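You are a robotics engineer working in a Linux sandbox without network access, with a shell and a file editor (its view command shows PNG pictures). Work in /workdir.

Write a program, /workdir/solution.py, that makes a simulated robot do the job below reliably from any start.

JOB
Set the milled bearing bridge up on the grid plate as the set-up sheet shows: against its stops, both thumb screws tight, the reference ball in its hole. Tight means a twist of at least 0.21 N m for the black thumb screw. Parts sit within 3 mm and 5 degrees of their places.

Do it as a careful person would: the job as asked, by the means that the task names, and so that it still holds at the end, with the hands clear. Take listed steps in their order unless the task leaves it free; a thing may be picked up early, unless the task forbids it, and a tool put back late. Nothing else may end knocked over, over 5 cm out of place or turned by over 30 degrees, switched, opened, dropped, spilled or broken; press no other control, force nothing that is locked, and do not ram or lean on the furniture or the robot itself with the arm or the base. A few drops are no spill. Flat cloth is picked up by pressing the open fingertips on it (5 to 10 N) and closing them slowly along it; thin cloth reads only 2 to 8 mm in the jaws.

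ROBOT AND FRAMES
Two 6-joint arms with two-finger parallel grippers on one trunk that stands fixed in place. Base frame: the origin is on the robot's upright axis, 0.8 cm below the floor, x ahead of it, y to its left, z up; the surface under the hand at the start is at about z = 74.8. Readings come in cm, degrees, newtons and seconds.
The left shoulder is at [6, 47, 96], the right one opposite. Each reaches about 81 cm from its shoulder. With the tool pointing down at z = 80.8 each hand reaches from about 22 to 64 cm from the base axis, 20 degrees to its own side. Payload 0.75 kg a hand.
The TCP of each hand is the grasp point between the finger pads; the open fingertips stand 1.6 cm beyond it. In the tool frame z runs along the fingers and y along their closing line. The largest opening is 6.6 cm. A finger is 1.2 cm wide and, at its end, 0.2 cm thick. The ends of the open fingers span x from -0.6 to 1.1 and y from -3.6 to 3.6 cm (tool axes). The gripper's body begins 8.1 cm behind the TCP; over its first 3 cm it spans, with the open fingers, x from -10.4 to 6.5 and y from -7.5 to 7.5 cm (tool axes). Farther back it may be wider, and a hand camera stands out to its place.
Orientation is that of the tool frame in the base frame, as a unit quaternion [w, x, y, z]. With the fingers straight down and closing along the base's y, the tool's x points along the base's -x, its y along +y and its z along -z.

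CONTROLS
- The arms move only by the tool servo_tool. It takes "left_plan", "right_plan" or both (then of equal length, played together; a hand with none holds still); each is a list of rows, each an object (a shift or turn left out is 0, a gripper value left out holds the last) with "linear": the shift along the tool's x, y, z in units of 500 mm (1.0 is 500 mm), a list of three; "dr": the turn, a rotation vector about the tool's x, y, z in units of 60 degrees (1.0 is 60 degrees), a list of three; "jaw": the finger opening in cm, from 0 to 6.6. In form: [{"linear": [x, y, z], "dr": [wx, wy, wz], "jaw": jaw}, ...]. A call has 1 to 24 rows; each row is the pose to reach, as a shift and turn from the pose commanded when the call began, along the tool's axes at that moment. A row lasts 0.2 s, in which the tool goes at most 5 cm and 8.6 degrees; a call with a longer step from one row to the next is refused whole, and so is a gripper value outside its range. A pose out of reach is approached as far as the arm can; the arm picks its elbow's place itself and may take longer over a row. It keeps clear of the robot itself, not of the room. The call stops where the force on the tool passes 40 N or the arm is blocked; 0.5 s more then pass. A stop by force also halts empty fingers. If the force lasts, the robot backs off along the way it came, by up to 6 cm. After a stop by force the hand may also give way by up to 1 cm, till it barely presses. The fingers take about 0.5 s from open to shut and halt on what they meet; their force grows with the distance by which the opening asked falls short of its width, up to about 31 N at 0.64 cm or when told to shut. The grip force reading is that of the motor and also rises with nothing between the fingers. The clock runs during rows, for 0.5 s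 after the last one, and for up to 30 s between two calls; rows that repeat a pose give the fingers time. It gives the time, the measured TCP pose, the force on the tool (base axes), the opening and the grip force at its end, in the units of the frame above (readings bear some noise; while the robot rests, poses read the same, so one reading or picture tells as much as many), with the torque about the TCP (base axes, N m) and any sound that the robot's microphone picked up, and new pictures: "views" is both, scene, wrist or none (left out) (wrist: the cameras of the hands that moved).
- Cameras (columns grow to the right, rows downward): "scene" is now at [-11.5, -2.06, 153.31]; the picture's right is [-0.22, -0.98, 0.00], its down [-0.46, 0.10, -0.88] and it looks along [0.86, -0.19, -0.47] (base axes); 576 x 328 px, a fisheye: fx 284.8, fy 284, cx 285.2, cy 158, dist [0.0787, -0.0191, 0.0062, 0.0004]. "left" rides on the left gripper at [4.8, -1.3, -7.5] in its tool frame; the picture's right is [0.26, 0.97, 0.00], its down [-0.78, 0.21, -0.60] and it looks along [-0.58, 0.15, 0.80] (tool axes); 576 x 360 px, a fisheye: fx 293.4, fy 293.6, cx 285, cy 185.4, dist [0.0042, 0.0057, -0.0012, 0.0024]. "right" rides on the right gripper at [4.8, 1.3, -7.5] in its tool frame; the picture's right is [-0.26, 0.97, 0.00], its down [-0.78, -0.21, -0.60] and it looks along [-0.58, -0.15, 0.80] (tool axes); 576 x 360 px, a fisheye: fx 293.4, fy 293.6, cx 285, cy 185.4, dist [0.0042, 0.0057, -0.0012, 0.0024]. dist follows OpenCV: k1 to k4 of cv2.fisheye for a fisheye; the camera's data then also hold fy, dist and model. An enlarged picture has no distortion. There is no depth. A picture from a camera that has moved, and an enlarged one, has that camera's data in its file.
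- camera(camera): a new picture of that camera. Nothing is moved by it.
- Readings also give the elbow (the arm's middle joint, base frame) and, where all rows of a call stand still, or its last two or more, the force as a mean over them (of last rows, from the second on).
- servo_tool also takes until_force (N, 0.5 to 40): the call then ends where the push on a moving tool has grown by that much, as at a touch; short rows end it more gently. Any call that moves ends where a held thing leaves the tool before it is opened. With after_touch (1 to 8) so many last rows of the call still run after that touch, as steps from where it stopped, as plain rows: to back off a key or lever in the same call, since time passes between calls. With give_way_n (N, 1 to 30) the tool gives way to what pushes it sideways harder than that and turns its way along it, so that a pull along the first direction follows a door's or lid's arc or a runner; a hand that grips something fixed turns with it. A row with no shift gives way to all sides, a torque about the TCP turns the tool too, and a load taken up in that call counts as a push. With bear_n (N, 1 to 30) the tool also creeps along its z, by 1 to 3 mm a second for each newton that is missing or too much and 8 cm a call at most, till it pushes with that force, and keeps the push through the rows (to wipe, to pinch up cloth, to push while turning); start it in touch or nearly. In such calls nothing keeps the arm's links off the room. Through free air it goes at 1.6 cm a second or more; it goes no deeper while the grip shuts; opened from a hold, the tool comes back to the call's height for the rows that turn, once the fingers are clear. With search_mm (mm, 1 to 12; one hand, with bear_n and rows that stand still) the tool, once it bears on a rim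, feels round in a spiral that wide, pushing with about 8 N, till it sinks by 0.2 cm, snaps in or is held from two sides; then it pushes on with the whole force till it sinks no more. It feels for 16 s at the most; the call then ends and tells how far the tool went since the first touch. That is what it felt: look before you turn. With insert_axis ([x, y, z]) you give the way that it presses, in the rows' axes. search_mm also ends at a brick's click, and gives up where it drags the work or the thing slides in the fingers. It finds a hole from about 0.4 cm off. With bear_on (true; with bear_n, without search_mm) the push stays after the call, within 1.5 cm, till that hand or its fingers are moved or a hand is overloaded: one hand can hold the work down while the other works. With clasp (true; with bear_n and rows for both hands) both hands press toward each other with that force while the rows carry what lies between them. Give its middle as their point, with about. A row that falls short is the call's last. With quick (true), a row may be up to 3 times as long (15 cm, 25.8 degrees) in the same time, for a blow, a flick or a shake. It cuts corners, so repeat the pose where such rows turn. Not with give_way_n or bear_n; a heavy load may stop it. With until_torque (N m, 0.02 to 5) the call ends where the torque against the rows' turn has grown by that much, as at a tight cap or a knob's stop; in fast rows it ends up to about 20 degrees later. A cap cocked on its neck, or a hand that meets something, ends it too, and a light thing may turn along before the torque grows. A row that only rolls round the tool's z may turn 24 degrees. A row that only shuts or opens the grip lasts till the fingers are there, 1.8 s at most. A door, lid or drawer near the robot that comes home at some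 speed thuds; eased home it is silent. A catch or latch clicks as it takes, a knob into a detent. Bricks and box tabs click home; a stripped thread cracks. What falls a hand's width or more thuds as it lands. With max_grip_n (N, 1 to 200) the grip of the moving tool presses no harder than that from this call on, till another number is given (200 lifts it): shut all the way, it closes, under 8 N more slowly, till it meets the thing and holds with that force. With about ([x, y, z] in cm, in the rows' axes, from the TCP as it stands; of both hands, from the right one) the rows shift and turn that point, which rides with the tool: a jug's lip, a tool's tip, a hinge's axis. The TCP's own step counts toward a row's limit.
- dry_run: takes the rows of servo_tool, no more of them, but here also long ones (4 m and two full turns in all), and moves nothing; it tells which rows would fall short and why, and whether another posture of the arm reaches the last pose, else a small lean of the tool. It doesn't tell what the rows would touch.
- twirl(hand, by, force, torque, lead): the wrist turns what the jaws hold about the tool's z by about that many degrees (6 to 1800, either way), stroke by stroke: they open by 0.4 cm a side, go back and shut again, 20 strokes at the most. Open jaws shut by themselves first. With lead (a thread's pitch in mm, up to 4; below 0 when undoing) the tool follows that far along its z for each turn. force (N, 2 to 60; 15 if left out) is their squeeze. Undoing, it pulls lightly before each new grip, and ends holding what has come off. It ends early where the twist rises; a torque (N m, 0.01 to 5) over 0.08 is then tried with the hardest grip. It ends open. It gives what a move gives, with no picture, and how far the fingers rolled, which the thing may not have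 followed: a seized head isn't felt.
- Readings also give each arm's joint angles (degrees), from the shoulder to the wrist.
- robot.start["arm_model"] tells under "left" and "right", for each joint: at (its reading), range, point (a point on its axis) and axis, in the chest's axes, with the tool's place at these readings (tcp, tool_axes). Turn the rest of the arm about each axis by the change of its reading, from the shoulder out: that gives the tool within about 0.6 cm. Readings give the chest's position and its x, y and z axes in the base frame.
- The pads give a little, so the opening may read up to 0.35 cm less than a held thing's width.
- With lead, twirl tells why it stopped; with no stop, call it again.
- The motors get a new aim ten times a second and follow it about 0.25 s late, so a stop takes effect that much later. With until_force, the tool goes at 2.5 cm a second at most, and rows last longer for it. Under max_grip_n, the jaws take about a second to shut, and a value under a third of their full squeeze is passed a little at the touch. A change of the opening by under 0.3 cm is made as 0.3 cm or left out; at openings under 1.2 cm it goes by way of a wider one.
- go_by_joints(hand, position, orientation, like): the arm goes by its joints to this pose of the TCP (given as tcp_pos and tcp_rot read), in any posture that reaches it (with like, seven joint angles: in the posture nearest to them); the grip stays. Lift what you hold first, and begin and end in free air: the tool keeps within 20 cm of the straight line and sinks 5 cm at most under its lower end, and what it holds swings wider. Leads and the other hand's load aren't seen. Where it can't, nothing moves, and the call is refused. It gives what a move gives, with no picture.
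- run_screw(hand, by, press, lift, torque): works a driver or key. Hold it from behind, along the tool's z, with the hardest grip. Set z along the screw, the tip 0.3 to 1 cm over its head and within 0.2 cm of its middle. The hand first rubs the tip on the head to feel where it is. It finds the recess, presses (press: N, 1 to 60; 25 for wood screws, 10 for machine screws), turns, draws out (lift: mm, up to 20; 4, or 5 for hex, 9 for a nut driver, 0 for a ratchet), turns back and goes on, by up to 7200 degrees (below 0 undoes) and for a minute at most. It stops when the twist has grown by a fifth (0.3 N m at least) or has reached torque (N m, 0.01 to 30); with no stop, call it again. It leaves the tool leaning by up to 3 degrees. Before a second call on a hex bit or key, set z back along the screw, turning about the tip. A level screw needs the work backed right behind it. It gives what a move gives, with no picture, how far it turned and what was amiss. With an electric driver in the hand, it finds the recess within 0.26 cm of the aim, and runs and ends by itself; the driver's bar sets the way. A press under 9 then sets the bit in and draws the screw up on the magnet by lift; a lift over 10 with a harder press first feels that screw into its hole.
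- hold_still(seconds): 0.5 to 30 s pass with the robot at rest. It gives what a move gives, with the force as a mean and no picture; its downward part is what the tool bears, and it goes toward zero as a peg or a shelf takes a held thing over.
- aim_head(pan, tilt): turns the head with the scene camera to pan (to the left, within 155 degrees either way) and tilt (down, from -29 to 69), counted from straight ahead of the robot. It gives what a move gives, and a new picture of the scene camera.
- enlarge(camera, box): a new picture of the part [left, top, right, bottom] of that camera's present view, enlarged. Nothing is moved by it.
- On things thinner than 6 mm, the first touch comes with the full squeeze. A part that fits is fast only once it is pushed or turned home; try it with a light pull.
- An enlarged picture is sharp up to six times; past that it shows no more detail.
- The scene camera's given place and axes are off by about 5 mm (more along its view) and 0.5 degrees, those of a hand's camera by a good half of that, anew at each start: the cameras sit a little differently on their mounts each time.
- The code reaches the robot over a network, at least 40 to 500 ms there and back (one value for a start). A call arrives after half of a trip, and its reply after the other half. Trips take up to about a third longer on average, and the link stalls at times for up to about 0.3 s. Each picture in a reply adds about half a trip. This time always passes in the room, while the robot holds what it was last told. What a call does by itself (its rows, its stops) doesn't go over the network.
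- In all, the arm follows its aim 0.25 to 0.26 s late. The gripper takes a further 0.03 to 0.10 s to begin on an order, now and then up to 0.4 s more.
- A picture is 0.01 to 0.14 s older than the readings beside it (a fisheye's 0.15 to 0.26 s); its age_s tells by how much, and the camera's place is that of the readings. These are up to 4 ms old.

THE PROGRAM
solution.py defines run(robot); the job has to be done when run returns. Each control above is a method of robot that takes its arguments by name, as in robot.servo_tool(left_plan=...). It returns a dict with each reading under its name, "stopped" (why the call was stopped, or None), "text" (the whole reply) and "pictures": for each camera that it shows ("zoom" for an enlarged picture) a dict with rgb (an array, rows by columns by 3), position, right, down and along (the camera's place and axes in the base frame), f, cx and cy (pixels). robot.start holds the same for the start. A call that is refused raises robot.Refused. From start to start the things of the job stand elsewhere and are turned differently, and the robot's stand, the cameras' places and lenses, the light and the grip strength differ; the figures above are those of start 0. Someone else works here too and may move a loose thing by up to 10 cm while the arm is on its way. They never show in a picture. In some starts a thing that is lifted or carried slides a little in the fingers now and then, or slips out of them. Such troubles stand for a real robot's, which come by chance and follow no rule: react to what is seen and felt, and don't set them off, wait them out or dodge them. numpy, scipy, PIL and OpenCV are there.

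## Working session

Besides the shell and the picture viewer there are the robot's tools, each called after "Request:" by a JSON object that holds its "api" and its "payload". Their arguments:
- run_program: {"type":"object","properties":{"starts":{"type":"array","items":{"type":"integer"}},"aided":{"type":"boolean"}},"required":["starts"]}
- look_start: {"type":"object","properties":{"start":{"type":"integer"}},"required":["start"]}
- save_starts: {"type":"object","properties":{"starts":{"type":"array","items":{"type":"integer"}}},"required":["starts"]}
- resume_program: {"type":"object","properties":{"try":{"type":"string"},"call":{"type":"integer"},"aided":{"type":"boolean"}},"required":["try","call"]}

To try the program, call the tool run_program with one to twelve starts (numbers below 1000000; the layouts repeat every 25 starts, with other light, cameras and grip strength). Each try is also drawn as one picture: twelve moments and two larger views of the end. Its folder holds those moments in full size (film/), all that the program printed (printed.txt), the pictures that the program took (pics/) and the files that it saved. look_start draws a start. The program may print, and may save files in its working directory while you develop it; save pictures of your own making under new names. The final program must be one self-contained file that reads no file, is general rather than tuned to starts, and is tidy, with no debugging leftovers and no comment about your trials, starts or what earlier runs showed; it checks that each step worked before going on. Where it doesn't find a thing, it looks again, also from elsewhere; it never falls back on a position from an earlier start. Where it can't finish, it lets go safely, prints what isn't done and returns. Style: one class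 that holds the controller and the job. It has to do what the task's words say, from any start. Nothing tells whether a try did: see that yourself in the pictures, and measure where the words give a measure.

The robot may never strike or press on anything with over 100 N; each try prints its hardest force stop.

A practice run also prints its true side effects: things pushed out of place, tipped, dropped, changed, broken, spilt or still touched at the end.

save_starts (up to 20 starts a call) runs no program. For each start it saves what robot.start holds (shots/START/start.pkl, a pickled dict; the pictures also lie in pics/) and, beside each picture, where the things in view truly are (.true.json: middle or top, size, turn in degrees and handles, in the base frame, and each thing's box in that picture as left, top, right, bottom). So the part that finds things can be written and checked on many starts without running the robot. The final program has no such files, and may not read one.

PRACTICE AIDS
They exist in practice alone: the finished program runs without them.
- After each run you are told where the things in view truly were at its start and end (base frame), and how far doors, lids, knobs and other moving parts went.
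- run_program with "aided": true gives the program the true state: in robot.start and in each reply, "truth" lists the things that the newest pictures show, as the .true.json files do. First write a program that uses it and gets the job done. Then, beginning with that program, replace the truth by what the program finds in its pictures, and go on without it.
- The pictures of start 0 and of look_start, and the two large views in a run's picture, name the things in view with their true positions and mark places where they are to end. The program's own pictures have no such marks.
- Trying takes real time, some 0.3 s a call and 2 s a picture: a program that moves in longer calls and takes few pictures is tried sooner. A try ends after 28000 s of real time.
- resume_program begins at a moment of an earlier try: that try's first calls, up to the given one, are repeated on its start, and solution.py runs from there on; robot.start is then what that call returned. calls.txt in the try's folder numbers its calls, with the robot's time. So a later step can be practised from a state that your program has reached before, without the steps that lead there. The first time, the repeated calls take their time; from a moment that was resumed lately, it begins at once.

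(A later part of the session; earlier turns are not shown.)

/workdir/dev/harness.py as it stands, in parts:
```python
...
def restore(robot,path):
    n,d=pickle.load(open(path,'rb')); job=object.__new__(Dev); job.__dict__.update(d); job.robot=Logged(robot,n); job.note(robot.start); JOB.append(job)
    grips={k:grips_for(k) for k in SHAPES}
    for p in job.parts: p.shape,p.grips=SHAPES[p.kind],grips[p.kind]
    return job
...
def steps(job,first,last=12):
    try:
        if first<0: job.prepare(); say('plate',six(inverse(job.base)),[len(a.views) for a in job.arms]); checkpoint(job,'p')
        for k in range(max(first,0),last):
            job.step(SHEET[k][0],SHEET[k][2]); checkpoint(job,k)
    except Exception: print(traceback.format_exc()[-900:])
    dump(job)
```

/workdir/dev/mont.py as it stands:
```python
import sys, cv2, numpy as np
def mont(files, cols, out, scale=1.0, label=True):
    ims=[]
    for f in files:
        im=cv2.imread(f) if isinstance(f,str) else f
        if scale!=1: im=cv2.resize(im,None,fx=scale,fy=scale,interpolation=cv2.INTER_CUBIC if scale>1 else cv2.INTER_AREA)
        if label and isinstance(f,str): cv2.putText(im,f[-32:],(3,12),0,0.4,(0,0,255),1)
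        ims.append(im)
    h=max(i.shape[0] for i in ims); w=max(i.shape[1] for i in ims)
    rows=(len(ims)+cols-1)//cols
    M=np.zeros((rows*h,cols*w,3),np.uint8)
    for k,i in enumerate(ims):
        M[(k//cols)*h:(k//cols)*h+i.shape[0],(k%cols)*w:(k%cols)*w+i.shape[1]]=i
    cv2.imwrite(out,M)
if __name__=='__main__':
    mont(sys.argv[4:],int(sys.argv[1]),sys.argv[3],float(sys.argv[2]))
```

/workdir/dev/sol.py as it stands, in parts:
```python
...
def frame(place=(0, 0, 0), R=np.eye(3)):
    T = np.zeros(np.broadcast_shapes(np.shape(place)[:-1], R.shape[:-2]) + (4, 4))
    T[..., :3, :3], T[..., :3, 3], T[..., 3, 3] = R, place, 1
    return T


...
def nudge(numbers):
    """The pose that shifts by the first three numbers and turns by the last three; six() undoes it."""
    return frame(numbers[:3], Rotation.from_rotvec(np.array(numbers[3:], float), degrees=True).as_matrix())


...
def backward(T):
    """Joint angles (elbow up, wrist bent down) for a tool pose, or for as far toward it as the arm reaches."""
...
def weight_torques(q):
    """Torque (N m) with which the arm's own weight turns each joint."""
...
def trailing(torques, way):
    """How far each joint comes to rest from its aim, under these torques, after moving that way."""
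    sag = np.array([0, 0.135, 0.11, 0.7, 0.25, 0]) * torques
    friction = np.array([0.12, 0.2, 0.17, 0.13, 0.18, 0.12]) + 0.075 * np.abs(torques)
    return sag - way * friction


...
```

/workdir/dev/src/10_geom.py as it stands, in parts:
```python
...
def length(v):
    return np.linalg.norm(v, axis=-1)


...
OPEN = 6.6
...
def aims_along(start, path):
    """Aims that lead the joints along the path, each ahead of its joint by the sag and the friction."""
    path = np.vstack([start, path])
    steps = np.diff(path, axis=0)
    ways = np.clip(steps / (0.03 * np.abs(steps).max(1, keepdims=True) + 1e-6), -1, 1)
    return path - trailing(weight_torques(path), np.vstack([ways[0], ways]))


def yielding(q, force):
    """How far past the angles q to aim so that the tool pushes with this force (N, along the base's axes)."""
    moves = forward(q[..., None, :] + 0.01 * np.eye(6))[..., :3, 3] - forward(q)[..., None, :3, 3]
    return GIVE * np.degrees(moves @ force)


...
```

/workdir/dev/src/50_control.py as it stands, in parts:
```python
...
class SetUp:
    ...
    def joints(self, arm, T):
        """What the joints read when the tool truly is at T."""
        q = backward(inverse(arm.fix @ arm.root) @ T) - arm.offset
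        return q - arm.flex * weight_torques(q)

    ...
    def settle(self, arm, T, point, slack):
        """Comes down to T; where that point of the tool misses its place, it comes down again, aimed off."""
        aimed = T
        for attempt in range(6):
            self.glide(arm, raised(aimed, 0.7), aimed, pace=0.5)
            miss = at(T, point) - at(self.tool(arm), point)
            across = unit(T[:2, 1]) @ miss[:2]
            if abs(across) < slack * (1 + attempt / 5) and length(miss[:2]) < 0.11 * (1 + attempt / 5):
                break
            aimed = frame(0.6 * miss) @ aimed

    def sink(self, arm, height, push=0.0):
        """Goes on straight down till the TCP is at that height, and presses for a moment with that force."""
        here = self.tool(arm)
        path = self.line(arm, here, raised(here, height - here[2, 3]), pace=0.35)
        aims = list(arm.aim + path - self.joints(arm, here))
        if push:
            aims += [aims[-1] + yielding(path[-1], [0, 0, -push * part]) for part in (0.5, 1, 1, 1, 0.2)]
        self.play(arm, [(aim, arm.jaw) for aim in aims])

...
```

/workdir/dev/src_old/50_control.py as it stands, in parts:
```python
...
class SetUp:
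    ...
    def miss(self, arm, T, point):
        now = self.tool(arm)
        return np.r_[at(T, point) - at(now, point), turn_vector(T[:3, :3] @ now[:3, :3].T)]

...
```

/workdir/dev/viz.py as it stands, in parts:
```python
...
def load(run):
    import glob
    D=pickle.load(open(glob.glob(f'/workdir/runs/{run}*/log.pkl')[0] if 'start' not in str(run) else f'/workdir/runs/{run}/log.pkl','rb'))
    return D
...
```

```bash
cd /workdir && cat dev/src/70_job.py dev/harness.py dev/e6.py dev/build.sh
```

```text
    # ------------------------------------------------------------ planning

    def rate(self, arm, part, tools, balls):
        """What each pose of the tool costs: more near a joint's limit or an obstacle, and infinity beyond."""
        ease = np.minimum(comfort(self.joints(arm, tools)), comfort(self.joints(arm, raised(tools, 5))))
        room = np.zeros(ease.shape)
        balls = np.broadcast_to(balls, ease.shape + balls.shape[-2:])
        room[ease > 0] = clearance(self.bodies(part) + self.fences, tools[ease > 0], balls[ease > 0])
        return np.where(room > 0.05, np.maximum(1 - ease / 14, 0) + np.maximum(1.6 - 4 * room, 0), np.inf)

    def bench_places(self, part):
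        spots = [spot for spot in np.array(list(product((-20, 0, 20), (-16,), (0,))))
                 if all(length((other.pose[:3, 3] - spot)[:2]) > 12 for other in self.parts
                        if other.pose is not None and other is not part)]
        return [frame(spot) @ pose for spot in spots for pose in rests(part.kind, BENCH, 30)]

    def spare_holes(self, part):
        if part.kind not in PLUGGED:
            return []
        poses = np.array([frame(hole + [0, 0, PLUGGED[part.kind]], rot("z", yaw)) for name, hole in HOLES.items()
                          if name[1] == "1" for yaw in range(0, 1 if part.kind in ROUND else 360, 15)])
        others = self.bodies(part)[len(self.fixed):]
        return list(poses[distance_to(others, at(poses, part.shape.skin)).min(1) > 0.4])

    def route(self, part):
        """The arm, the grip and the end of the first leg on the easiest way to the part's goal.

        Where no hand can take it there at once, it is set down on the way and taken again. A clamp may
        be left swung aside over the bridge, as its screw then pulls it into line.
        """
        swings = [0, -15, 15, -25, 25, -35, 35] if part.kind == "clamp" else [0]
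        ways = list(product(self.hands(), part.grips))
        grips, balls = np.array([grip.pose for grip in part.grips]), np.array([grip.balls for grip in part.grips])
        stations, costs = [], np.zeros((0, len(ways)))
        for more, enough in ((lambda _: [part.pose, *part.goal @ frame(R=rot("z", swings))], 8),
                             (self.spare_holes, 22), (self.bench_places, np.inf)):
            for pose in more(part):
                tools = alike(part.kind, pose)[:, None] @ grips
                stations.append(pose)
                costs = np.vstack([costs, np.concatenate([self.rate(arm, part, tools, balls).min(0) for arm in self.hands()])])
            to_go = np.full(len(stations), np.inf)
            to_go[1:len(swings) + 1] = [5 + abs(swing) / 10 if swing else 0 for swing in swings]
            for _ in range(4):
                holding = (costs + to_go[:, None])[1:].min(0) + [3 + grip.cost for _, grip in ways]
                to_go = np.minimum(to_go, (costs + holding).min(1))
            if to_go[0] < enough:
                best = np.argmin(costs[0] + holding)
                return *ways[best], stations[1 + np.argmin((costs[:, best] + to_go)[1:])]
        raise RuntimeError(f"no hand can bring the {part.kind} from where it is to its place")

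    def stance(self, arm, part, pose, grip, balls):
        """Of the part's poses that are alike, the one that the hand holds most easily with this grip."""
        poses = alike(part.kind, pose)
        tools = poses @ grip
        twist = np.abs(self.joints(arm, tools)[:, [3, 5]]).sum(1)
        return poses[np.argmin(np.minimum(self.rate(arm, part, tools, balls), 9) + twist / 300)]

    def stroke(self, part):
        """The arm and grip that turn a screw farthest at one go, and the headings that they pass, clockwise."""
        choices = []
        for arm, grip in product(self.hands(), [grip for grip in part.grips if grip.cost < 1]):
            headings = bearing(part.goal[:3, 3] - arm.root[:3, 3]) + np.arange(70, -71, -7)
            cost = self.rate(arm, part, part.goal @ frame(R=rot("z", headings)) @ grip.pose, grip.balls)
            choices += [(cost[first:first + count].max() + grip.cost + 25 / count, arm, grip, headings[first:first + count])
                        for count in range(3, 12) for first in range(len(headings) - count + 1)]
        cost, *choice = min(choices, key=lambda entry: entry[0] + abs(entry[3].mean() - bearing(-entry[1].root[:3, 3])) / 500)
        if cost == np.inf:
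            raise RuntimeError("no hand can turn the screw")
        return choice

    # ------------------------------------------------------------ handling the parts

    def straddle(self, arm, part, grip):
        """Brings the open fingers down round a part, after a close look at it."""
        T = part.pose @ grip.pose
        above = max(at(part.pose, part.shape.corners)[:, 2].max() - at(T, grip.balls[:, :3])[:, 2].min(), 0)
        self.travel(arm, raised(T, above + 1.5), grip.opening)
        self.spot(arm, part, 0.35)
        T = part.pose @ grip.pose
        self.settle(arm, raised(T, above + 0.35), TIPS, 0.045 if grip.opening == OPEN else 0.11)
        self.sink(arm, T[2, 3])
        if self.tool(arm)[2, 3] > T[2, 3] + 0.35:
            raise RuntimeError(f"the fingers did not get down round the {part.kind}")

    def take(self, arm, part, grip):
        arm.fix = np.eye(4)
        part.pose = self.stance(arm, part, part.pose, grip.pose, grip.balls)
        self.straddle(arm, part, grip)
        self.jaws(arm, 0)
        if abs(arm.gap + 0.15 - grip.width) > 0.4:
            raise RuntimeError(f"the fingers closed to {arm.gap:.1f} cm on the {part.kind}")
        arm.load, part.in_hand, part.pose = part, inverse(self.tool(arm)) @ part.pose, None
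        self.glide(arm, raised(self.tool(arm), 1.5 - part.shape.corners[:, 2].min()), pace=0.4)

    def release(self, arm, pose):
        """Opens the fingers and lifts them clear of the part, which stays at that pose."""
        part, arm.load = arm.load, None
        part.pose = pose
        self.jaws(arm, min(arm.gap + 1.3, OPEN))
        self.glide(arm, raised(self.tool(arm), 3.0))

    def put(self, arm, part, place):
        """Carries the held part to the place, sets it in and looks whether it is there."""
        final = np.allclose(place, part.goal)
        depth = {"bridge": 2.0 if final else 0.3, "screw": 5.0 if final else 1.4}.get(part.kind, 1.1)
        place = self.stance(arm, part, place, inverse(part.in_hand), hand_balls(arm.gap + 1.3))
        entry = frame([0.4, -0.4, depth] if final and part.kind == "bridge" else [0, 0, depth]) @ place
        self.travel(arm, raised(entry, 1.4) @ inverse(part.in_hand))
        if arm.gap < 0.6:
            raise RuntimeError(f"the {part.kind} has left the fingers")
        shot = self.check_grid(arm)
        self.spot_in_hand(arm, part)
        if final and part.kind == "screw":
            clamp = min((other for other in self.parts if other.kind == "clamp"),
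                        key=lambda other: length(other.goal[:3, 3] - place[:3, 3]))
            clamp.pose = fit_body(clamp, [shot], [0.08, 0.08, 0.05, 0.5, 0.5, 2],
                                  [body(part.shape, self.tool(arm) @ part.in_hand), *self.bodies(clamp)]).pose
            entry[:2, 3] = at(clamp.pose, [3, 0, 4.2])[:2]
        grip, tip = inverse(part.in_hand), at(part.in_hand, [0, 0, part.shape.corners[:, 2].min()])
        if comfort(self.joints(arm, place @ grip)) < -5.5 or clearance(self.bodies(part), place @ grip, hand_balls(arm.gap)) < -0.2:
            raise RuntimeError(f"the {part.kind} has slid too far in the fingers")
        self.settle(arm, raised(entry, 0.35) @ grip, tip, 0.1)
        if final and part.kind == "screw":
            self.thread_in(arm, entry @ grip, raised(place, THREAD) @ grip)
            clamp.pose, place = clamp.goal, raised(place, THREAD)
        else:
            self.sink(arm, (place @ grip)[2, 3] - 0.1, 3.0)
        if self.tool(arm)[2, 3] > (place @ grip)[2, 3] + 0.5:
            raise RuntimeError(f"the {part.kind} did not go down into its place")
        if final and part.kind == "bridge":
            self.push_to_stops(arm, place @ grip)
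        self.release(arm, place)
        self.spot(arm, part, 0.12)

    def thread_in(self, arm, entry, T):
        """Leads a screw down through its clamp, and on to the start of the thread."""
        self.sink(arm, entry[2, 3] - 1.6)
        if self.tool(arm)[2, 3] > entry[2, 3] - 1.0:
            raise RuntimeError("the screw did not enter its clamp")
        self.glide(arm, raised(T, 2.0), raised(T, 0.5), pace=0.3)
        self.sink(arm, T[2, 3] - 0.1, 3.0)

    def push_to_stops(self, arm, T):
        """Slides the held bridge to its end stop, then back to the other two."""
        rows, here, q = [], self.tool(arm), arm.q
        for shift, force in (([-0.1, -0.25, -0.1], [-3, 0, -1]), ([-0.1, 0.1, -0.1], [-2.5, 6, -1])):
            path = self.line(arm, here, frame(shift) @ T, pace=0.25)
            aims = list(aims_along(q, path))
            here, q = frame(shift) @ T, path[-1]
            rows += aims + [aims[-1] + part * yielding(q, force @ arm.root[:3, :3]) for part in (0.5, 1, 1, 1, 0.5, 0.1)]
        self.play(arm, [(aim, 0) for aim in rows])

    def tighten(self, part):
        """Runs a thumb screw down, stroke by stroke, till it resists."""
        arm, grip, headings = self.stroke(part)
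        part.pose = frame(part.pose[:3, 3], rot("z", headings[0]))
        self.straddle(arm, part, grip)
        height, twists = part.pose[2, 3], []
        advance = PITCH * np.ptp(headings) / 360
        for _ in range(int(1.5 * THREAD / advance)):
            arc = self.joints(arm, frame([*part.goal[:2, 3], height], rot("z", headings)) @ grip.pose)
            back = [arm.aim, *aims_along(arc[-1], arc[-2::-1])[1:]] if twists else [arm.aim]
            forth = aims_along(arc[0], arc[1:]) + yielding(arc, [0, 0, -2.5])
            self.play(arm, [(aim, grip.width + 1) for aim in back] + [(aim, 0) for aim in (back[-1], *forth[1:])])
            twists.append(arm.wrench[5])
            height = max(height - advance, part.goal[2, 3])
            if twists[-1] - np.median(twists) > 0.3:
                break
        arm.load = part
        self.release(arm, frame([*part.goal[:2, 3], height]))
        self.spot(arm, part, 0.12)

    def recover(self):
        """Brings the hands clear after a setback. What is still held stays in the fingers."""
        for arm in self.arms:
            if arm.load and arm.gap < 0.6:
                arm.load.last, arm.load = self.tool(arm), None
            if not arm.parked:
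                if not arm.load:
                    self.jaws(arm, min(arm.gap + 1.3, OPEN))
                self.rise(arm)
                self.jump(arm, arm.aim)

    # ------------------------------------------------------------ the job

    def in_place(self, part):
        off = inverse(part.goal) @ part.pose
        if part.kind == "bridge":
            gaps = at(off, [[-6.85, -2.5, 0.6], [-4.45, 2.9, 0.6], [4.55, 2.9, 0.6]])[[0, 1, 2], [0, 1, 1]] * [1, -1, -1] + [6.85, 2.9, 2.9]
            return np.abs(gaps).max() < 0.3 and gaps.max() < 0.1 and abs(off[2, 3]) < 0.3
        rise = THREAD + 0.3 if part.kind == "screw" else 0.3
        return (length(off[:2, 3]) < 0.5 and -0.4 < off[2, 3] < rise and lean(off) < 6
                and (part.kind in ROUND or abs(bearing(off[:3, 0])) < 42))

    def place(self, part):
        for _ in range(10):
            try:
                arm = next((arm for arm in self.arms if arm.load), None)
                if arm is None:
                    if part.pose is None:
                        self.find([part])
                    if part.pose is None:
                        raise RuntimeError(f"the {part.kind} was not found")
                    if self.in_place(part):
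                        if part.kind == "screw":
                            self.tighten(part)
                        return
                    arm, grip, place = self.route(part)
                    self.take(arm, part, grip)
                self.put(arm, part, place)
            except RuntimeError as trouble:
                print(f"Trying again, as {trouble}.")
                self.recover()
        raise RuntimeError(f"the {part.kind} could not be set in its place")

    def prepare(self):
        for arm in self.arms:
            self.park(arm)
        self.find_plate()
        for arm in self.arms:
            self.learn_arm(arm)
        self.find(self.parts)

    def step(self, kind, goal):
        part = min((part for part in self.parts if part.kind == kind and part.goal is None),
                   key=lambda part: np.inf if part.pose is None else 3 * part.pose[1, 3] + abs(part.pose[0, 3]))
        part.goal = goal
        self.place(part)

# ================= development harness
import pickle, time, traceback, copy, builtins
np.set_printoptions(suppress=True, linewidth=220, precision=2)
LINES=[]
def say(*a): LINES.append(' '.join(str(x) for x in a))
class Logged:
    def __init__(s, robot, n0=0): s.robot=robot; s.start=robot.start; s.Refused=robot.Refused; s.log=[]; s.n=n0; s.last=dict(robot.start); s.wait={}
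    def __getattr__(s, name):
        def f(**kw):
            t=time.time(); s.n+=1; r=getattr(s.robot,name)(**kw); s.last.update(r); w=s.wait.setdefault(name,[0,0]); w[0]+=1; w[1]=round(w[1]+time.time()-t,1)
            s.log.append(dict(name=name,kw=kw,r={k:v for k,v in r.items() if k!='pictures'},n=s.n))
            extra=[l for l in r['text'].split('\n') if not l.startswith(('time_s','left_','right_','chest','head pan','left joints','right joints'))]
            if (extra and name=='servo_tool') or r['stopped']: say('   !!#%d'%s.n,name,r['stopped'],extra)
            return r
        return f
KEEP=[]
def keep(tag,job,**kw):
    def small(v):
        if isinstance(v,(list,tuple)): return [small(x) for x in v]
        if hasattr(v,'rgb'):
            v=copy.copy(v); v.rgb=cv2.imencode('.jpg',v.rgb.astype(np.uint8),[1,97])[1]; v.__dict__.pop('cache',None); return v
        if hasattr(v,'pose') and hasattr(v,'shape'): return body(v.shape,v.pose.copy())
        return copy.deepcopy(v)
    KEEP.append(dict(tag=tag,n=job.robot.n,**{k:small(v) for k,v in kw.items()}))
def checkpoint(job,name):
    d={k:v for k,v in job.__dict__.items() if k!='robot'}
    pickle.dump((job.robot.n,d),open('cp_%s.pkl'%name,'wb')); say('CHECKPOINT',name,'call',job.robot.n,'t',job.robot.last['time_s'])
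def restore(robot,path):
    n,d=pickle.load(open(path,'rb')); job=object.__new__(Dev); job.__dict__.update(d); job.robot=Logged(robot,n); job.note(robot.start); JOB.append(job)
    grips={k:grips_for(k) for k in SHAPES}
    for p in job.parts: p.shape,p.grips=SHAPES[p.kind],grips[p.kind]
    return job
def dump(job):
    say(job.robot.wait,'cpu %.0f'%time.process_time())
    pickle.dump(dict(log=job.robot.log,keep=KEEP,state={k:v for k,v in job.__dict__.items() if k!='robot'}),open('log.pkl','wb')); open('trace.txt','w').write('\n'.join(LINES)+'\n')
JOB=[]; TAG=['']
_fit_body=fit_body
def fit_body(thing,shots,doubt,screens=(),pivot=None):
    f=_fit_body(thing,shots,doubt,screens,pivot)
    if TAG[0]:
        kind=[k for k in SHAPES if SHAPES[k] is thing.shape][0]; m=thing.shape.middle
        say('   fit[%d]'%len(KEEP),TAG[0],kind,'pose',f.pose[:3,3],'d',at(f.pose,m)-at(thing.pose,m),turn_vector(f.pose[:3,:3]@thing.pose[:3,:3].T).round(1),'merit %.2f'%f.merit)
        keep(TAG[0],JOB[0],shots=shots,kind=kind,prior=thing.pose,pose=f.pose,doubt=doubt,screens=list(screens),pivot=pivot,merit=f.merit)
    return f
class Dev(SetUp):
    def st(s,arm,*a): say('  #%d'%s.robot.n,*a,'gap',arm.gap,'F',(s.base[:3,:3]@arm.wrench[:3]).round(0))
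    def spot(s,arm,part,*a): TAG[0]='spot'; super().spot(arm,part,*a)
    def spot_in_hand(s,arm,part): TAG[0]='hand'; super().spot_in_hand(arm,part)
    def pick_out(s,shot,parts):
        TAG[0]='find' if parts[0].last is not None else ''; super().pick_out(shot,parts)
        got=[six(p.pose) for p in parts if p.pose is not None]
        if got: say('  #%d found'%s.robot.n,shot.camera,parts[0].kind,*got)
    def check_grid(s,arm):
        T=s.tool(arm); shot=super().check_grid(arm); m=match_grid(shot,*dark_spots(shot),shot.pose,(4,2))
        say('   grid',m and (int(m.used.sum()),round(float(m.error),2)),'shift',s.tool(arm)[:3,3]-T[:3,3]); return shot
    def settle(s,arm,T,point,slack):
        misses=[]; g=s.glide
        def glide(*a,**k): g(*a,**k); m=at(T,point)-at(s.tool(arm),point); y=unit(T[:2,1]); misses.append(np.array([y@m[:2],y[1]*m[0]-y[0]*m[1],m[2]]))
        s.glide=glide
        try: super().settle(arm,T,point,slack)
        finally: del s.glide; s.st(arm,'settle',*misses,'turn',turn_vector(T[:3,:3]@s.tool(arm)[:3,:3].T).round(1),'q',arm.q.round(0))
    def sink(s,arm,height,*a):
        T=s.tool(arm); super().sink(arm,height,*a); s.st(arm,'sink',s.tool(arm)[:3,3]-[*T[:2,3],height])
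    def jaws(s,arm,jaw,**k):
        T=s.tool(arm); super().jaws(arm,jaw,**k); s.st(arm,'jaws',round(jaw,1),s.tool(arm)[:3,3]-T[:3,3])
    def route(s,part):
        a,g,P=super().route(part); say('#%d ROUTE'%s.robot.n,part.kind,a.name,'tilt %.0f width %.1f cost %.1f'%(np.degrees(np.arccos(-g.pose[2,2])),g.width,g.cost),six(part.pose).round(1),'->',six(P).round(1)); return a,g,P
    def recover(s): say('#%d TROUBLE'%s.robot.n,traceback.format_exc().split('\n')[-2]); super().recover()
def steps(job,first,last=12):
    try:
        if first<0: job.prepare(); say('plate',six(inverse(job.base)),[len(a.views) for a in job.arms]); checkpoint(job,'p')
        for k in range(max(first,0),last):
            job.step(SHEET[k][0],SHEET[k][2]); checkpoint(job,k)
    except Exception: print(traceback.format_exc()[-900:])
    dump(job)
def run(robot):
    job=Dev(Logged(robot)); JOB.append(job); steps(job,-1,9)
#!/bin/bash
# usage: build.sh [experiment file]
cd /workdir
cat dev/src/*.py > dev/sol.py
cp dev/sol.py solution.py
if [ -n "$1" ]; then cat dev/harness.py "$1" >> solution.py; fi
python3 -m py_compile solution.py
```

```bash
cd /workdir && cat dev/viz.py dev/show.py && cat > dev/an12.py <<'E'
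import sys; sys.path.insert(0,'dev')
from viz import *
d=load(sys.argv[1])
a,b=int(sys.argv[2]),int(sys.argv[3])
st=d['state']; arms={x.name:x for x in st['arms']}
aim={}
for e in d['log']:
    kw=e['kw']; r=e['r']
    if e['name']=='go_by_joints':
        n=kw['hand']; w,*xyz=kw['orientation']; aim[n]=frame(kw['position'],Rotation.from_quat([*xyz,w]).as_matrix()); rows=0
    elif e['name']=='servo_tool':
        n='left' if 'left_plan' in kw else 'right'; row=kw[n+'_plan'][-1]; rows=len(kw[n+'_plan'])
        if n not in aim: continue
        aim[n]=aim[n]@nudge(np.r_[np.array(row['linear'])*50,np.array(row['dr'])*60])
    else: continue
    if a<=e['n']<=b:
        w,*xyz=r[n+'_tcp_rot']; T=frame(r[n+'_tcp_pos'],Rotation.from_quat([*xyz,w]).as_matrix())
        q=backward(frame(-arms[n].shoulder)@T); qa=backward(frame(-arms[n].shoulder)@aim[n])
        tq=weight_torques(q)
        print(e['n'],rows,'q-aim-sag',(q-qa-trailing(tq,0)).round(2),'fr',(trailing(tq,-1)-trailing(tq,0)).round(2),'q',q.round(1),'W',np.r_[r[n+'_wrist_force'],r[n+'_ft_torque']].round(2))
E
python3 dev/an12.py runs/019_start1 46 112
```

```text
import sol, pickle, time, sys
from sol import *
from mont import mont
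np.set_printoptions(suppress=True,linewidth=200,precision=3)
def load(run):
    import glob
    D=pickle.load(open(glob.glob(f'/workdir/runs/{run}*/log.pkl')[0] if 'start' not in str(run) else f'/workdir/runs/{run}/log.pkl','rb'))
    return D
def live(shots):
    import copy
    out=[]
    for s in shots:
        s=copy.copy(s); s.rgb=(cv2.imdecode(s.rgb,1) if s.rgb.ndim<3 else s.rgb).astype(np.float32); out.append(s)
    return out
def draw(shot,things,screens=(),k=1.0,gamma=0.7,flip=None,count=260):
    im=(255*(shot.rgb[...,::-1]/255.)**gamma).astype(np.uint8)
    im=cv2.resize(im,None,fx=k,fy=k,interpolation=cv2.INTER_CUBIC)
    for t in things:
        line=trace(t,shot,[s for s in screens if s is not t],count)
        if len(line.spots)==0: continue
        o,f=edge_offsets(line,2)
        for p,g in zip(line.spots,f&(abs(o)<1.5*(0.4+0.008*line.scale))):
            cv2.circle(im,tuple((((p+.5)*k-.5)*16).astype(int).tolist()),14,(0,255,0) if g else (255,0,255),-1,cv2.LINE_AA,4)
    if flip or (flip is None and shot.camera!='scene'): im=im[::-1,::-1].copy()
    return im
from viz import *
D=load(sys.argv[1]); K=[k for k in D['keep'] if 'pose' in k]
sel=eval(sys.argv[2]) if len(sys.argv)>2 else range(len(K))
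which=int(sys.argv[3]) if len(sys.argv)>3 else -1
sc=float(sys.argv[4]) if len(sys.argv)>4 else 0.66
ims=[]
for i in sel:
    k=K[i]; s=live(k['shots'])[which]; im=draw(s,[body(SHAPES[k["kind"]],k['pose'])],k.get('screens',()),k=sc,count=120)
    cv2.putText(im,f"{i} #{k['n']} {k['tag']}",(3,14),0,0.5,(0,0,255),1); ims.append(im)
mont(ims,min(len(ims),int(1920/ims[0].shape[1])),'/tmp/m.png')Traceback (most recent call last):
  File "/workdir/dev/an12.py", line 3, in <module>
    d=load(sys.argv[1])
  File "/workdir/dev/viz.py", line 7, in load
    D=pickle.load(open(glob.glob(f'/workdir/runs/{run}*/log.pkl')[0] if 'start' not in str(run) else f'/workdir/runs/{run}/log.pkl','rb'))
                  ~~~~^^^^^^^^^^^^^^^^^^^^^^^^^^^^^^^^^^^^^^^^^^^^^^^^^^^^^^^^^^^^^^^^^^^^^^^^^^^^^^^^^^^^^^^^^^^^^^^^^^^^^^^^^^^^^^^^^^^
FileNotFoundError: [Errno 2] No such file or directory: '/workdir/runs/runs/019_start1/log.pkl'
```

```bash
cd /workdir && python3 dev/an12.py 019_start1 46 112
```

```text
46 17 q-aim-sag [ 0.2  -0.26  0.22  0.14  0.11  0.07] fr [0.12 0.89 0.43 0.17 0.2  0.12] q [ -42.4   47.8   72.7   37.1   72.9 -113.8] W [ 0.3   0.4  -0.5   0.13  0.04  0.11]
48 8 q-aim-sag [ 0.03 -0.13 -0.5  -0.03  0.13  0.32] fr [0.12 0.9  0.43 0.17 0.2  0.12] q [ -42.7   48.8   73.    37.7   71.  -114.1] W [ 7.7  -7.1  -0.8  -0.04  0.1   0.05]
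49 7 q-aim-sag [-0.01 -0.33  0.02  0.17 -0.03  0.17] fr [0.12 0.89 0.42 0.17 0.21 0.12] q [ -42.8   48.5   74.1   38.    70.5 -114.6] W [ 1.3  -1.3  -0.4  -0.14  0.01  0.01]
50 8 q-aim-sag [-0.   -0.77  0.07 -0.01  0.18  0.25] fr [0.12 0.9  0.42 0.17 0.21 0.12] q [ -42.8   50.4   73.9   38.4   69.  -116. ] W [-6.3   5.1   4.3   0.17  0.18  0.21]
51 2 q-aim-sag [ 0.02 -0.72 -0.01 -0.02  0.08  0.26] fr [0.12 0.9  0.42 0.17 0.21 0.12] q [ -42.7   50.5   73.8   38.4   69.  -116. ] W [-11.    11.2    5.4   -0.25  -0.09  -0.13]
52 10 q-aim-sag [ 0.01  0.1  -0.13  0.06 -0.08  0.04] fr [0.12 0.89 0.43 0.17 0.2  0.12] q [ -42.7   47.6   73.9   37.8   71.  -114. ] W [ 6.8  -5.9  -3.4   0.25  0.11  0.14]
53 24 q-aim-sag [-0.15 -1.12  0.69  0.56  0.2  -0.47] fr [0.12 0.98 0.51 0.14 0.22 0.12] q [-41.4  50.7  61.1   4.6  41.4 -19.5] W [-14.8   11.6    2.8    0.21   0.05  -0.03]
54 13 q-aim-sag [-0.01 -0.23  0.28  0.21 -0.01 -0.4 ] fr [0.12 1.01 0.51 0.13 0.23 0.12] q [-40.9  55.   58.1  -4.9  29.5   6.2] W [ 7.2  -5.7  -2.1   0.    0.15  0.06]
57 8 q-aim-sag [ 0.01 -0.12  0.08 -0.08 -0.27  0.04] fr [0.12 1.01 0.51 0.13 0.23 0.12] q [-41.   56.4  57.9  -5.   27.7   6.4] W [ 12.2  -10.6   -2.9    0.29   0.17  -0.07]
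58 12 q-aim-sag [ 0.05 -0.39 -0.28 -0.23  0.38  0.42] fr [0.12 1.01 0.51 0.13 0.23 0.12] q [-40.9  58.2  57.3  -5.3  26.8   6.9] W [-11.4    8.5    0.1   -0.18  -0.37   0.01]
59 2 q-aim-sag [ 0.04 -0.37 -0.37  0.19  0.53  0.2 ] fr [0.12 1.01 0.51 0.13 0.23 0.12] q [-41.   58.2  57.3  -4.9  26.9   6.7] W [ 1.6  -0.5  -0.1   0.07  0.19  0.04]
60 9 q-aim-sag [-0.   -0.14  0.46 -0.03 -0.58  0.12] fr [0.12 1.01 0.51 0.13 0.23 0.12] q [-40.9  54.8  57.9  -4.7  29.4   6.6] W [ 14.4  -12.6   -3.3    0.14   0.31   0.01]
62 24 q-aim-sag [-0.06  0.59 -0.3  -0.06 -0.34  0.15] fr [0.12 0.87 0.47 0.16 0.19 0.12] q [-35.4  36.4  79.   19.5  56.3 -69.1] W [ 14.4  -10.6   -5.8   -0.32  -0.09  -0.06]
63 18 q-aim-sag [-0.15 -0.07 -0.15  0.15 -0.08  0.08] fr [0.12 0.82 0.41 0.17 0.2  0.12] q [ -33.    36.6   91.4   33.3   59.4 -110.2] W [ 6.2  -4.5  -0.2   0.13  0.23  0.19]
65 8 q-aim-sag [-0.17  0.04 -0.3   0.26  0.32 -0.19] fr [0.12 0.82 0.41 0.17 0.2  0.12] q [ -33.2   37.9   92.    34.4   57.9 -110.9] W [ 7.6  -5.5  -2.   -0.01  0.12  0.08]
66 8 q-aim-sag [-0.06 -0.13  0.35  0.06  0.01 -0.07] fr [0.12 0.81 0.41 0.16 0.2  0.12] q [ -33.1   37.7   92.9   34.3   57.4 -110.9] W [ 3.1  -3.3  -1.8   0.25  0.1   0.06]
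67 8 q-aim-sag [ 0.01 -0.02  0.25  0.01  0.32  0.08] fr [0.12 0.82 0.41 0.16 0.2  0.12] q [ -33.    37.9   92.3   34.2   58.  -110.5] W [-5.1   2.8   0.1   0.27  0.07  0.07]
68 8 q-aim-sag [ 0.01  0.11  0.04  0.23  0.   -0.01] fr [0.12 0.82 0.41 0.17 0.2  0.12] q [ -33.1   38.2   91.7   34.3   57.8 -110.5] W [ 2.2   0.1  -3.   -0.18 -0.16 -0.17]
69 8 q-aim-sag [ 0.05 -0.72  0.06 -0.23  0.28  0.55] fr [0.12 0.82 0.4  0.16 0.2  0.12] q [ -33.    39.7   91.7   34.8   56.3 -111.6] W [-6.1   4.4   4.7   0.18  0.22  0.21]
70 2 q-aim-sag [ 0.06 -0.72  0.08 -0.22  0.27  0.55] fr [0.12 0.82 0.4  0.16 0.2  0.12] q [ -33.    39.7   91.7   34.8   56.3 -111.6] W [ 0.4  -1.3   0.2   0.03  0.01  0.07]
71 15 q-aim-sag [ 0.04  0.14  0.03  0.22 -0.35 -0.29] fr [0.12 0.79 0.45 0.17 0.19 0.12] q [ -32.9   27.7   88.    30.2   69.1 -101.6] W [ 9.9  -6.8  -0.5   0.24  0.15  0.12]
72 0 q-aim-sag [ 0.02  0.19 -0.01  0.25 -0.28 -0.14] fr [0.12 0.79 0.45 0.17 0.19 0.12] q [ -32.9   27.7   87.9   30.2   69.2 -101.5] W [ 4.6  -3.6  -0.8   0.05 -0.06 -0.05]
73 10 q-aim-sag [ 0.03 -0.35  0.28  0.07 -0.05  0.09] fr [0.12 0.83 0.41 0.17 0.2  0.12] q [ -32.8   38.7   87.2   30.5   65.2 -115.2] W [-7.1   5.7   1.1  -0.25 -0.13 -0.11]
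75 8 q-aim-sag [ 0.05 -0.23  0.58  0.3  -0.2  -0.23] fr [0.12 0.83 0.41 0.17 0.2  0.12] q [ -32.8   40.    88.    31.3   63.3 -116. ] W [-0.9   1.2   0.2   0.02  0.16  0.15]
76 8 q-aim-sag [ 0.07 -0.42  0.39  0.46 -0.07 -0.03] fr [0.12 0.83 0.41 0.17 0.2  0.12] q [ -32.8   39.9   87.5   31.4   63.7 -115.7] W [-3.1   3.   -0.7  -0.17 -0.2  -0.18]
77 9 q-aim-sag [ 0.06 -0.85  0.27 -0.04  0.5   0.5 ] fr [0.12 0.84 0.4  0.16 0.2  0.12] q [ -32.8   42.2   87.3   31.7   62.1 -116.8] W [-9.5   6.3   5.2   0.17  0.2   0.2 ]
78 2 q-aim-sag [ 0.06 -0.85  0.27 -0.04  0.5   0.5 ] fr [0.12 0.84 0.4  0.16 0.2  0.12] q [ -32.8   42.2   87.3   31.7   62.1 -116.8] W [ 1.   -0.7  -0.4   0.06  0.04 -0.01]
79 15 q-aim-sag [-0.    0.29 -0.17  0.16  0.15 -0.18] fr [0.12 0.81 0.45 0.17 0.2  0.12] q [ -32.8   30.4   83.4   28.5   75.6 -107.9] W [ 1.9  -0.5  -2.4  -0.17  0.02  0.02]
80 0 q-aim-sag [ 0.01  0.31 -0.19  0.16  0.15 -0.17] fr [0.12 0.81 0.45 0.17 0.2  0.12] q [ -32.8   30.4   83.3   28.5   75.6 -107.9] W [ 6.4  -4.5  -0.9  -0.08  0.16  0.09]
81 10 q-aim-sag [ 0.03 -0.16 -0.3   0.13  0.21  0.41] fr [0.12 0.83 0.42 0.17 0.2  0.12] q [ -32.8   38.7   87.1   30.8   64.9 -114.4] W [ 5.5  -4.7  -0.2   0.11  0.21  0.15]
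83 8 q-aim-sag [ 0.01  0.04 -0.16  0.23 -0.06  0.06] fr [0.12 0.83 0.41 0.17 0.2  0.12] q [ -32.8   39.9   87.9   31.6   62.8 -115.1] W [ 0.4  -0.7  -0.6  -0.12 -0.13 -0.07]
84 8 q-aim-sag [-0.01  0.18  0.06  0.35  0.01 -0.26] fr [0.12 0.83 0.41 0.17 0.2  0.12] q [ -32.9   39.9   88.4   31.8   62.7 -115.6] W [ 3.7  -1.4  -1.6   0.28  0.18  0.08]
85 8 q-aim-sag [-0.06 -0.05  0.14  0.35 -0.17 -0.42] fr [0.12 0.83 0.41 0.17 0.2  0.12] q [ -33.    39.7   88.2   31.7   62.8 -115.6] W [ 0.3  -0.6  -1.5  -0.14 -0.16 -0.08]
86 8 q-aim-sag [-0.09 -0.83  0.09 -0.1   0.51  0.24] fr [0.12 0.83 0.4  0.16 0.2  0.12] q [ -33.    41.4   88.2   32.    61.4 -116.5] W [-5.6   3.    4.8   0.13  0.21  0.22]
87 2 q-aim-sag [-0.08 -0.84  0.1  -0.09  0.49  0.25] fr [0.12 0.83 0.4  0.16 0.2  0.12] q [ -33.    41.4   88.2   32.    61.4 -116.5] W [ 1.2  -1.1  -0.5   0.06  0.01 -0.02]
88 15 q-aim-sag [ 0.08  0.02  0.27  0.15 -0.32  0.09] fr [0.12 0.8  0.45 0.17 0.2  0.12] q [ -32.9   29.7   84.6   28.6   74.3 -107.3] W [11.1  -7.4  -1.5   0.31  0.17  0.05]
89 0 q-aim-sag [ 0.07  0.01  0.3   0.16 -0.34  0.07] fr [0.12 0.8  0.45 0.17 0.2  0.12] q [ -32.9   29.6   84.6   28.6   74.3 -107.3] W [ 1.8  -1.7  -2.8   0.07 -0.11 -0.05]
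90 10 q-aim-sag [ 0.01 -0.24 -0.13  0.03 -0.05  0.25] fr [0.12 0.83 0.42 0.17 0.2  0.12] q [ -32.8   38.3   87.9   31.    64.  -114. ] W [ 4.5  -4.    1.1   0.12  0.21  0.18]
92 8 q-aim-sag [ 0.02 -0.11 -0.01  0.09 -0.18  0.01] fr [0.12 0.83 0.41 0.17 0.2  0.12] q [ -32.9   39.6   88.5   31.8   62.1 -114.7] W [ 0.3   0.5  -1.5  -0.18 -0.2  -0.18]
93 8 q-aim-sag [-0.01 -0.18  0.2   0.39  0.11  0.14] fr [0.12 0.83 0.41 0.17 0.2  0.12] q [ -32.9   39.4   88.9   32.2   62.2 -114.7] W [ 4.3  -2.8  -3.2   0.11 -0.01 -0.03]
94 8 q-aim-sag [ 0.03 -0.12  0.25  0.18  0.26  0.19] fr [0.12 0.83 0.41 0.17 0.2  0.12] q [ -32.9   39.7   88.8   31.9   62.5 -114.7] W [-1.    0.2  -1.6   0.25  0.14  0.11]
95 8 q-aim-sag [ 0.02 -0.17  0.1   0.2   0.21  0.11] fr [0.12 0.83 0.41 0.17 0.2  0.12] q [ -33.    39.8   88.3   31.9   62.6 -114.6] W [-7.6   7.   -0.4  -0.13 -0.21 -0.16]
96 8 q-aim-sag [ 0.01 -0.66  0.09  0.16  0.31  0.02] fr [0.12 0.83 0.4  0.16 0.2  0.12] q [ -33.    41.7   88.2   32.6   60.7 -116.3] W [-4.7   3.6   4.7   0.11  0.21  0.22]
97 2 q-aim-sag [ 0.01 -0.66  0.09  0.16  0.31  0.02] fr [0.12 0.83 0.4  0.16 0.2  0.12] q [ -33.    41.7   88.2   32.6   60.7 -116.3] W [ 1.5  -0.7   0.1   0.05 -0.02  0.  ]
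98 15 q-aim-sag [ 0.04  0.08  0.05  0.38 -0.04 -0.26] fr [0.12 0.8  0.45 0.17 0.2  0.12] q [ -32.9   29.7   84.5   29.2   74.  -107.1] W [ 0.1   0.3  -3.6  -0.11 -0.23 -0.14]
99 0 q-aim-sag [ 0.03  0.06  0.08  0.39 -0.08 -0.12] fr [0.12 0.8  0.45 0.17 0.2  0.12] q [ -32.9   29.7   84.5   29.2   74.  -106.9] W [-0.6   0.8  -2.6  -0.08 -0.18 -0.13]
100 10 q-aim-sag [-0.04  0.02 -0.34  0.14  0.08  0.34] fr [0.12 0.83 0.41 0.17 0.2  0.12] q [ -32.9   38.3   88.1   31.4   63.5 -113.5] W [ 6.2  -5.   -2.7   0.13  0.15  0.06]
102 8 q-aim-sag [ 0.02 -0.03  0.16  0.19 -0.14 -0.07] fr [0.12 0.83 0.41 0.17 0.2  0.12] q [ -32.9   39.4   89.2   32.2   61.5 -114.4] W [ 5.2  -4.1  -2.    0.25  0.12  0.09]
103 8 q-aim-sag [ 0.   -0.76  0.35 -0.24  0.08  0.32] fr [0.12 0.83 0.4  0.16 0.2  0.12] q [ -32.9   41.    89.3   32.5   59.9 -115.5] W [-8.3   4.8   3.9   0.13  0.19  0.23]
104 2 q-aim-sag [-0.04 -0.74  0.36 -0.13  0.1   0.05] fr [0.12 0.83 0.4  0.16 0.2  0.12] q [ -33.    41.    89.3   32.6   59.9 -115.8] W [ 1.1  -1.9   1.6   0.1   0.06  0.  ]
105 15 q-aim-sag [ 0.01 -0.01  0.16  0.16 -0.02 -0.04] fr [0.12 0.8  0.45 0.17 0.2  0.12] q [ -32.9   28.9   85.6   28.9   73.2 -106.3] W [-6.4   4.5  -3.4  -0.08 -0.21 -0.14]
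106 0 q-aim-sag [-0.01  0.07  0.04  0.22  0.24 -0.02] fr [0.12 0.8  0.45 0.17 0.2  0.12] q [ -32.9   29.    85.5   29.    73.5 -106.3] W [-4.1   2.8  -3.   -0.14 -0.26 -0.23]
107 10 q-aim-sag [-0.07 -0.14  0.24  0.19 -0.05 -0.17] fr [0.12 0.82 0.41 0.17 0.2  0.12] q [ -33.    37.9   89.1   31.7   62.8 -113.6] W [-2.3   1.   -0.9   0.16 -0.01 -0.02]
109 8 q-aim-sag [-0.05  0.07 -0.07  0.22  0.29 -0.03] fr [0.12 0.83 0.41 0.17 0.2  0.12] q [ -33.    39.3   89.3   32.4   61.5 -114.1] W [-0.2  -1.4  -0.6   0.19  0.07  0.03]
110 8 q-aim-sag [-0.   -1.    0.23 -0.04 -0.34  0.1 ] fr [0.12 0.83 0.4  0.16 0.2  0.12] q [ -32.9   40.7   89.5   32.9   58.9 -115.6] W [0.   0.2  4.4  0.16 0.24 0.21]
111 2 q-aim-sag [-0.   -1.    0.23 -0.04 -0.34  0.1 ] fr [0.12 0.83 0.4  0.16 0.2  0.12] q [ -32.9   40.7   89.5   32.9   58.9 -115.6] W [ 1.8  -1.   -0.8  -0.03 -0.01 -0.02]
112 15 q-aim-sag [ 0.02  0.4  -0.36  0.26  0.08 -0.19] fr [0.12 0.8  0.45 0.17 0.19 0.12] q [ -32.9   29.2   85.3   29.1   72.2 -106.2] W [ 6.8  -5.1  -0.8   0.31  0.16  0.04]
```

```bash
cd /workdir && python3 - <<'E'
import re
p='dev/src/50_control.py'; s=open(p).read()
s=s.replace("""        aims = list(arm.aim + path - self.joints(arm, here))
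        if push:
            aims += [aims[-1] + yielding(path[-1], [0, 0, -push * part]) for part in (0.5, 1, 1, 1, 0.2)]
""","""        aims = list(aims_along(arm.q, path))
        if push:
            aims[-1:-1] = [aims[-2] + yielding(path[-1], [0, 0, -push * part]) for part in (0.5, 1, 1, 1, 0.3)]
""")
s=s.replace("""            if abs(across) < slack * (1 + attempt / 5) and length(miss[:2]) < 0.11 * (1 + attempt / 5):""",
"""            if max(abs(across) / slack, length(miss[:2]) / max(slack, 0.12)) < 1 + attempt / 5:""")
open(p,'w').write(s)
p='dev/src/10_geom.py'; s=open(p).read()
s=s.replace("0.03 * np.abs(steps)","0.08 * np.abs(steps)")
open(p,'w').write(s)
p='dev/src/70_job.py'; s=open(p).read()
s=s.replace("0.045 if grip.opening == OPEN else 0.11","0.06 if grip.opening == OPEN else 0.25")
s=s.replace("> T[2, 3] + 0.35:","> T[2, 3] + np.clip(above / 2, 0.3, 0.5):")
open(p,'w').write(s)
E
cat > dev/e7.py <<'E'
def run(robot):
    job=restore(robot,'/workdir/runs/019_start1/cp_0.pkl'); steps(job,1,9)
E
bash dev/build.sh dev/e7.py
```

```text
(no output)
```

Request:
{"api": "resume_program", "payload": {"try": "runs/019_start1", "call": 61, "aided": true}}

```text
start 1: the program ran to its end; ended at 727 s after 219 calls; force stops 0; side effects: none; picture: runs/020_start1/film.png
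truly, at the start (base frame, cm): blue support middle [49.4, 29.9, 75.6], turned -83.0 degrees; red stop pin middle [49.9, 25.8, 76.6], turned -83.0 degrees; blue support middle [50.5, 21.6, 75.6], turned -83.0 degrees; red stop pin middle [54.2, 30.5, 76.6], turned -83.0 degrees; blue support middle [54.7, 26.4, 75.6], turned -83.0 degrees; red stop pin middle [55.2, 22.2, 76.6], turned -83.0 degrees; reference ball middle [55.7, 18.0, 77.6], turned -83.0 degrees; milled bearing bridge middle [47.7, -35.0, 75.0], turned -89.0 degrees; yellow clamp middle [60.3, -26.6, 76.7], turned -83.0 degrees; yellow clamp middle [65.6, -25.9, 76.7], turned -83.0 degrees; black thumb screw middle [61.7, -37.8, 77.5], turned -83.0 degrees; black thumb screw middle [67.0, -37.2, 77.5], turned -83.0 degrees; set-up sheet middle [76.9, 23.3, 86.6], turned -83.0 degrees
truly, at the end (base frame, cm): red stop pin middle [59.6, 1.7, 76.9], turned 163.0 degrees; red stop pin middle [53.1, 4.0, 76.9], turned -131.0 degrees; red stop pin middle [60.7, -7.2, 76.9], turned -59.0 degrees; reference ball middle [55.7, 18.0, 77.6], turned -83.0 degrees; milled bearing bridge middle [56.7, -3.0, 79.0], turned -83.0 degrees; yellow clamp middle [55.9, 5.0, 76.9], turned -83.0 degrees; yellow clamp middle [58.0, -11.3, 76.9], turned 98.0 degrees; black thumb screw middle [61.7, -37.8, 77.5], turned -83.0 degrees; black thumb screw middle [67.0, -37.2, 77.5], turned -83.0 degrees; leaflet middle [84.5, -24.0, 86.6], turned -73.0 degrees; set-up sheet middle [76.9, 23.3, 86.6], turned -83.0 degrees
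```

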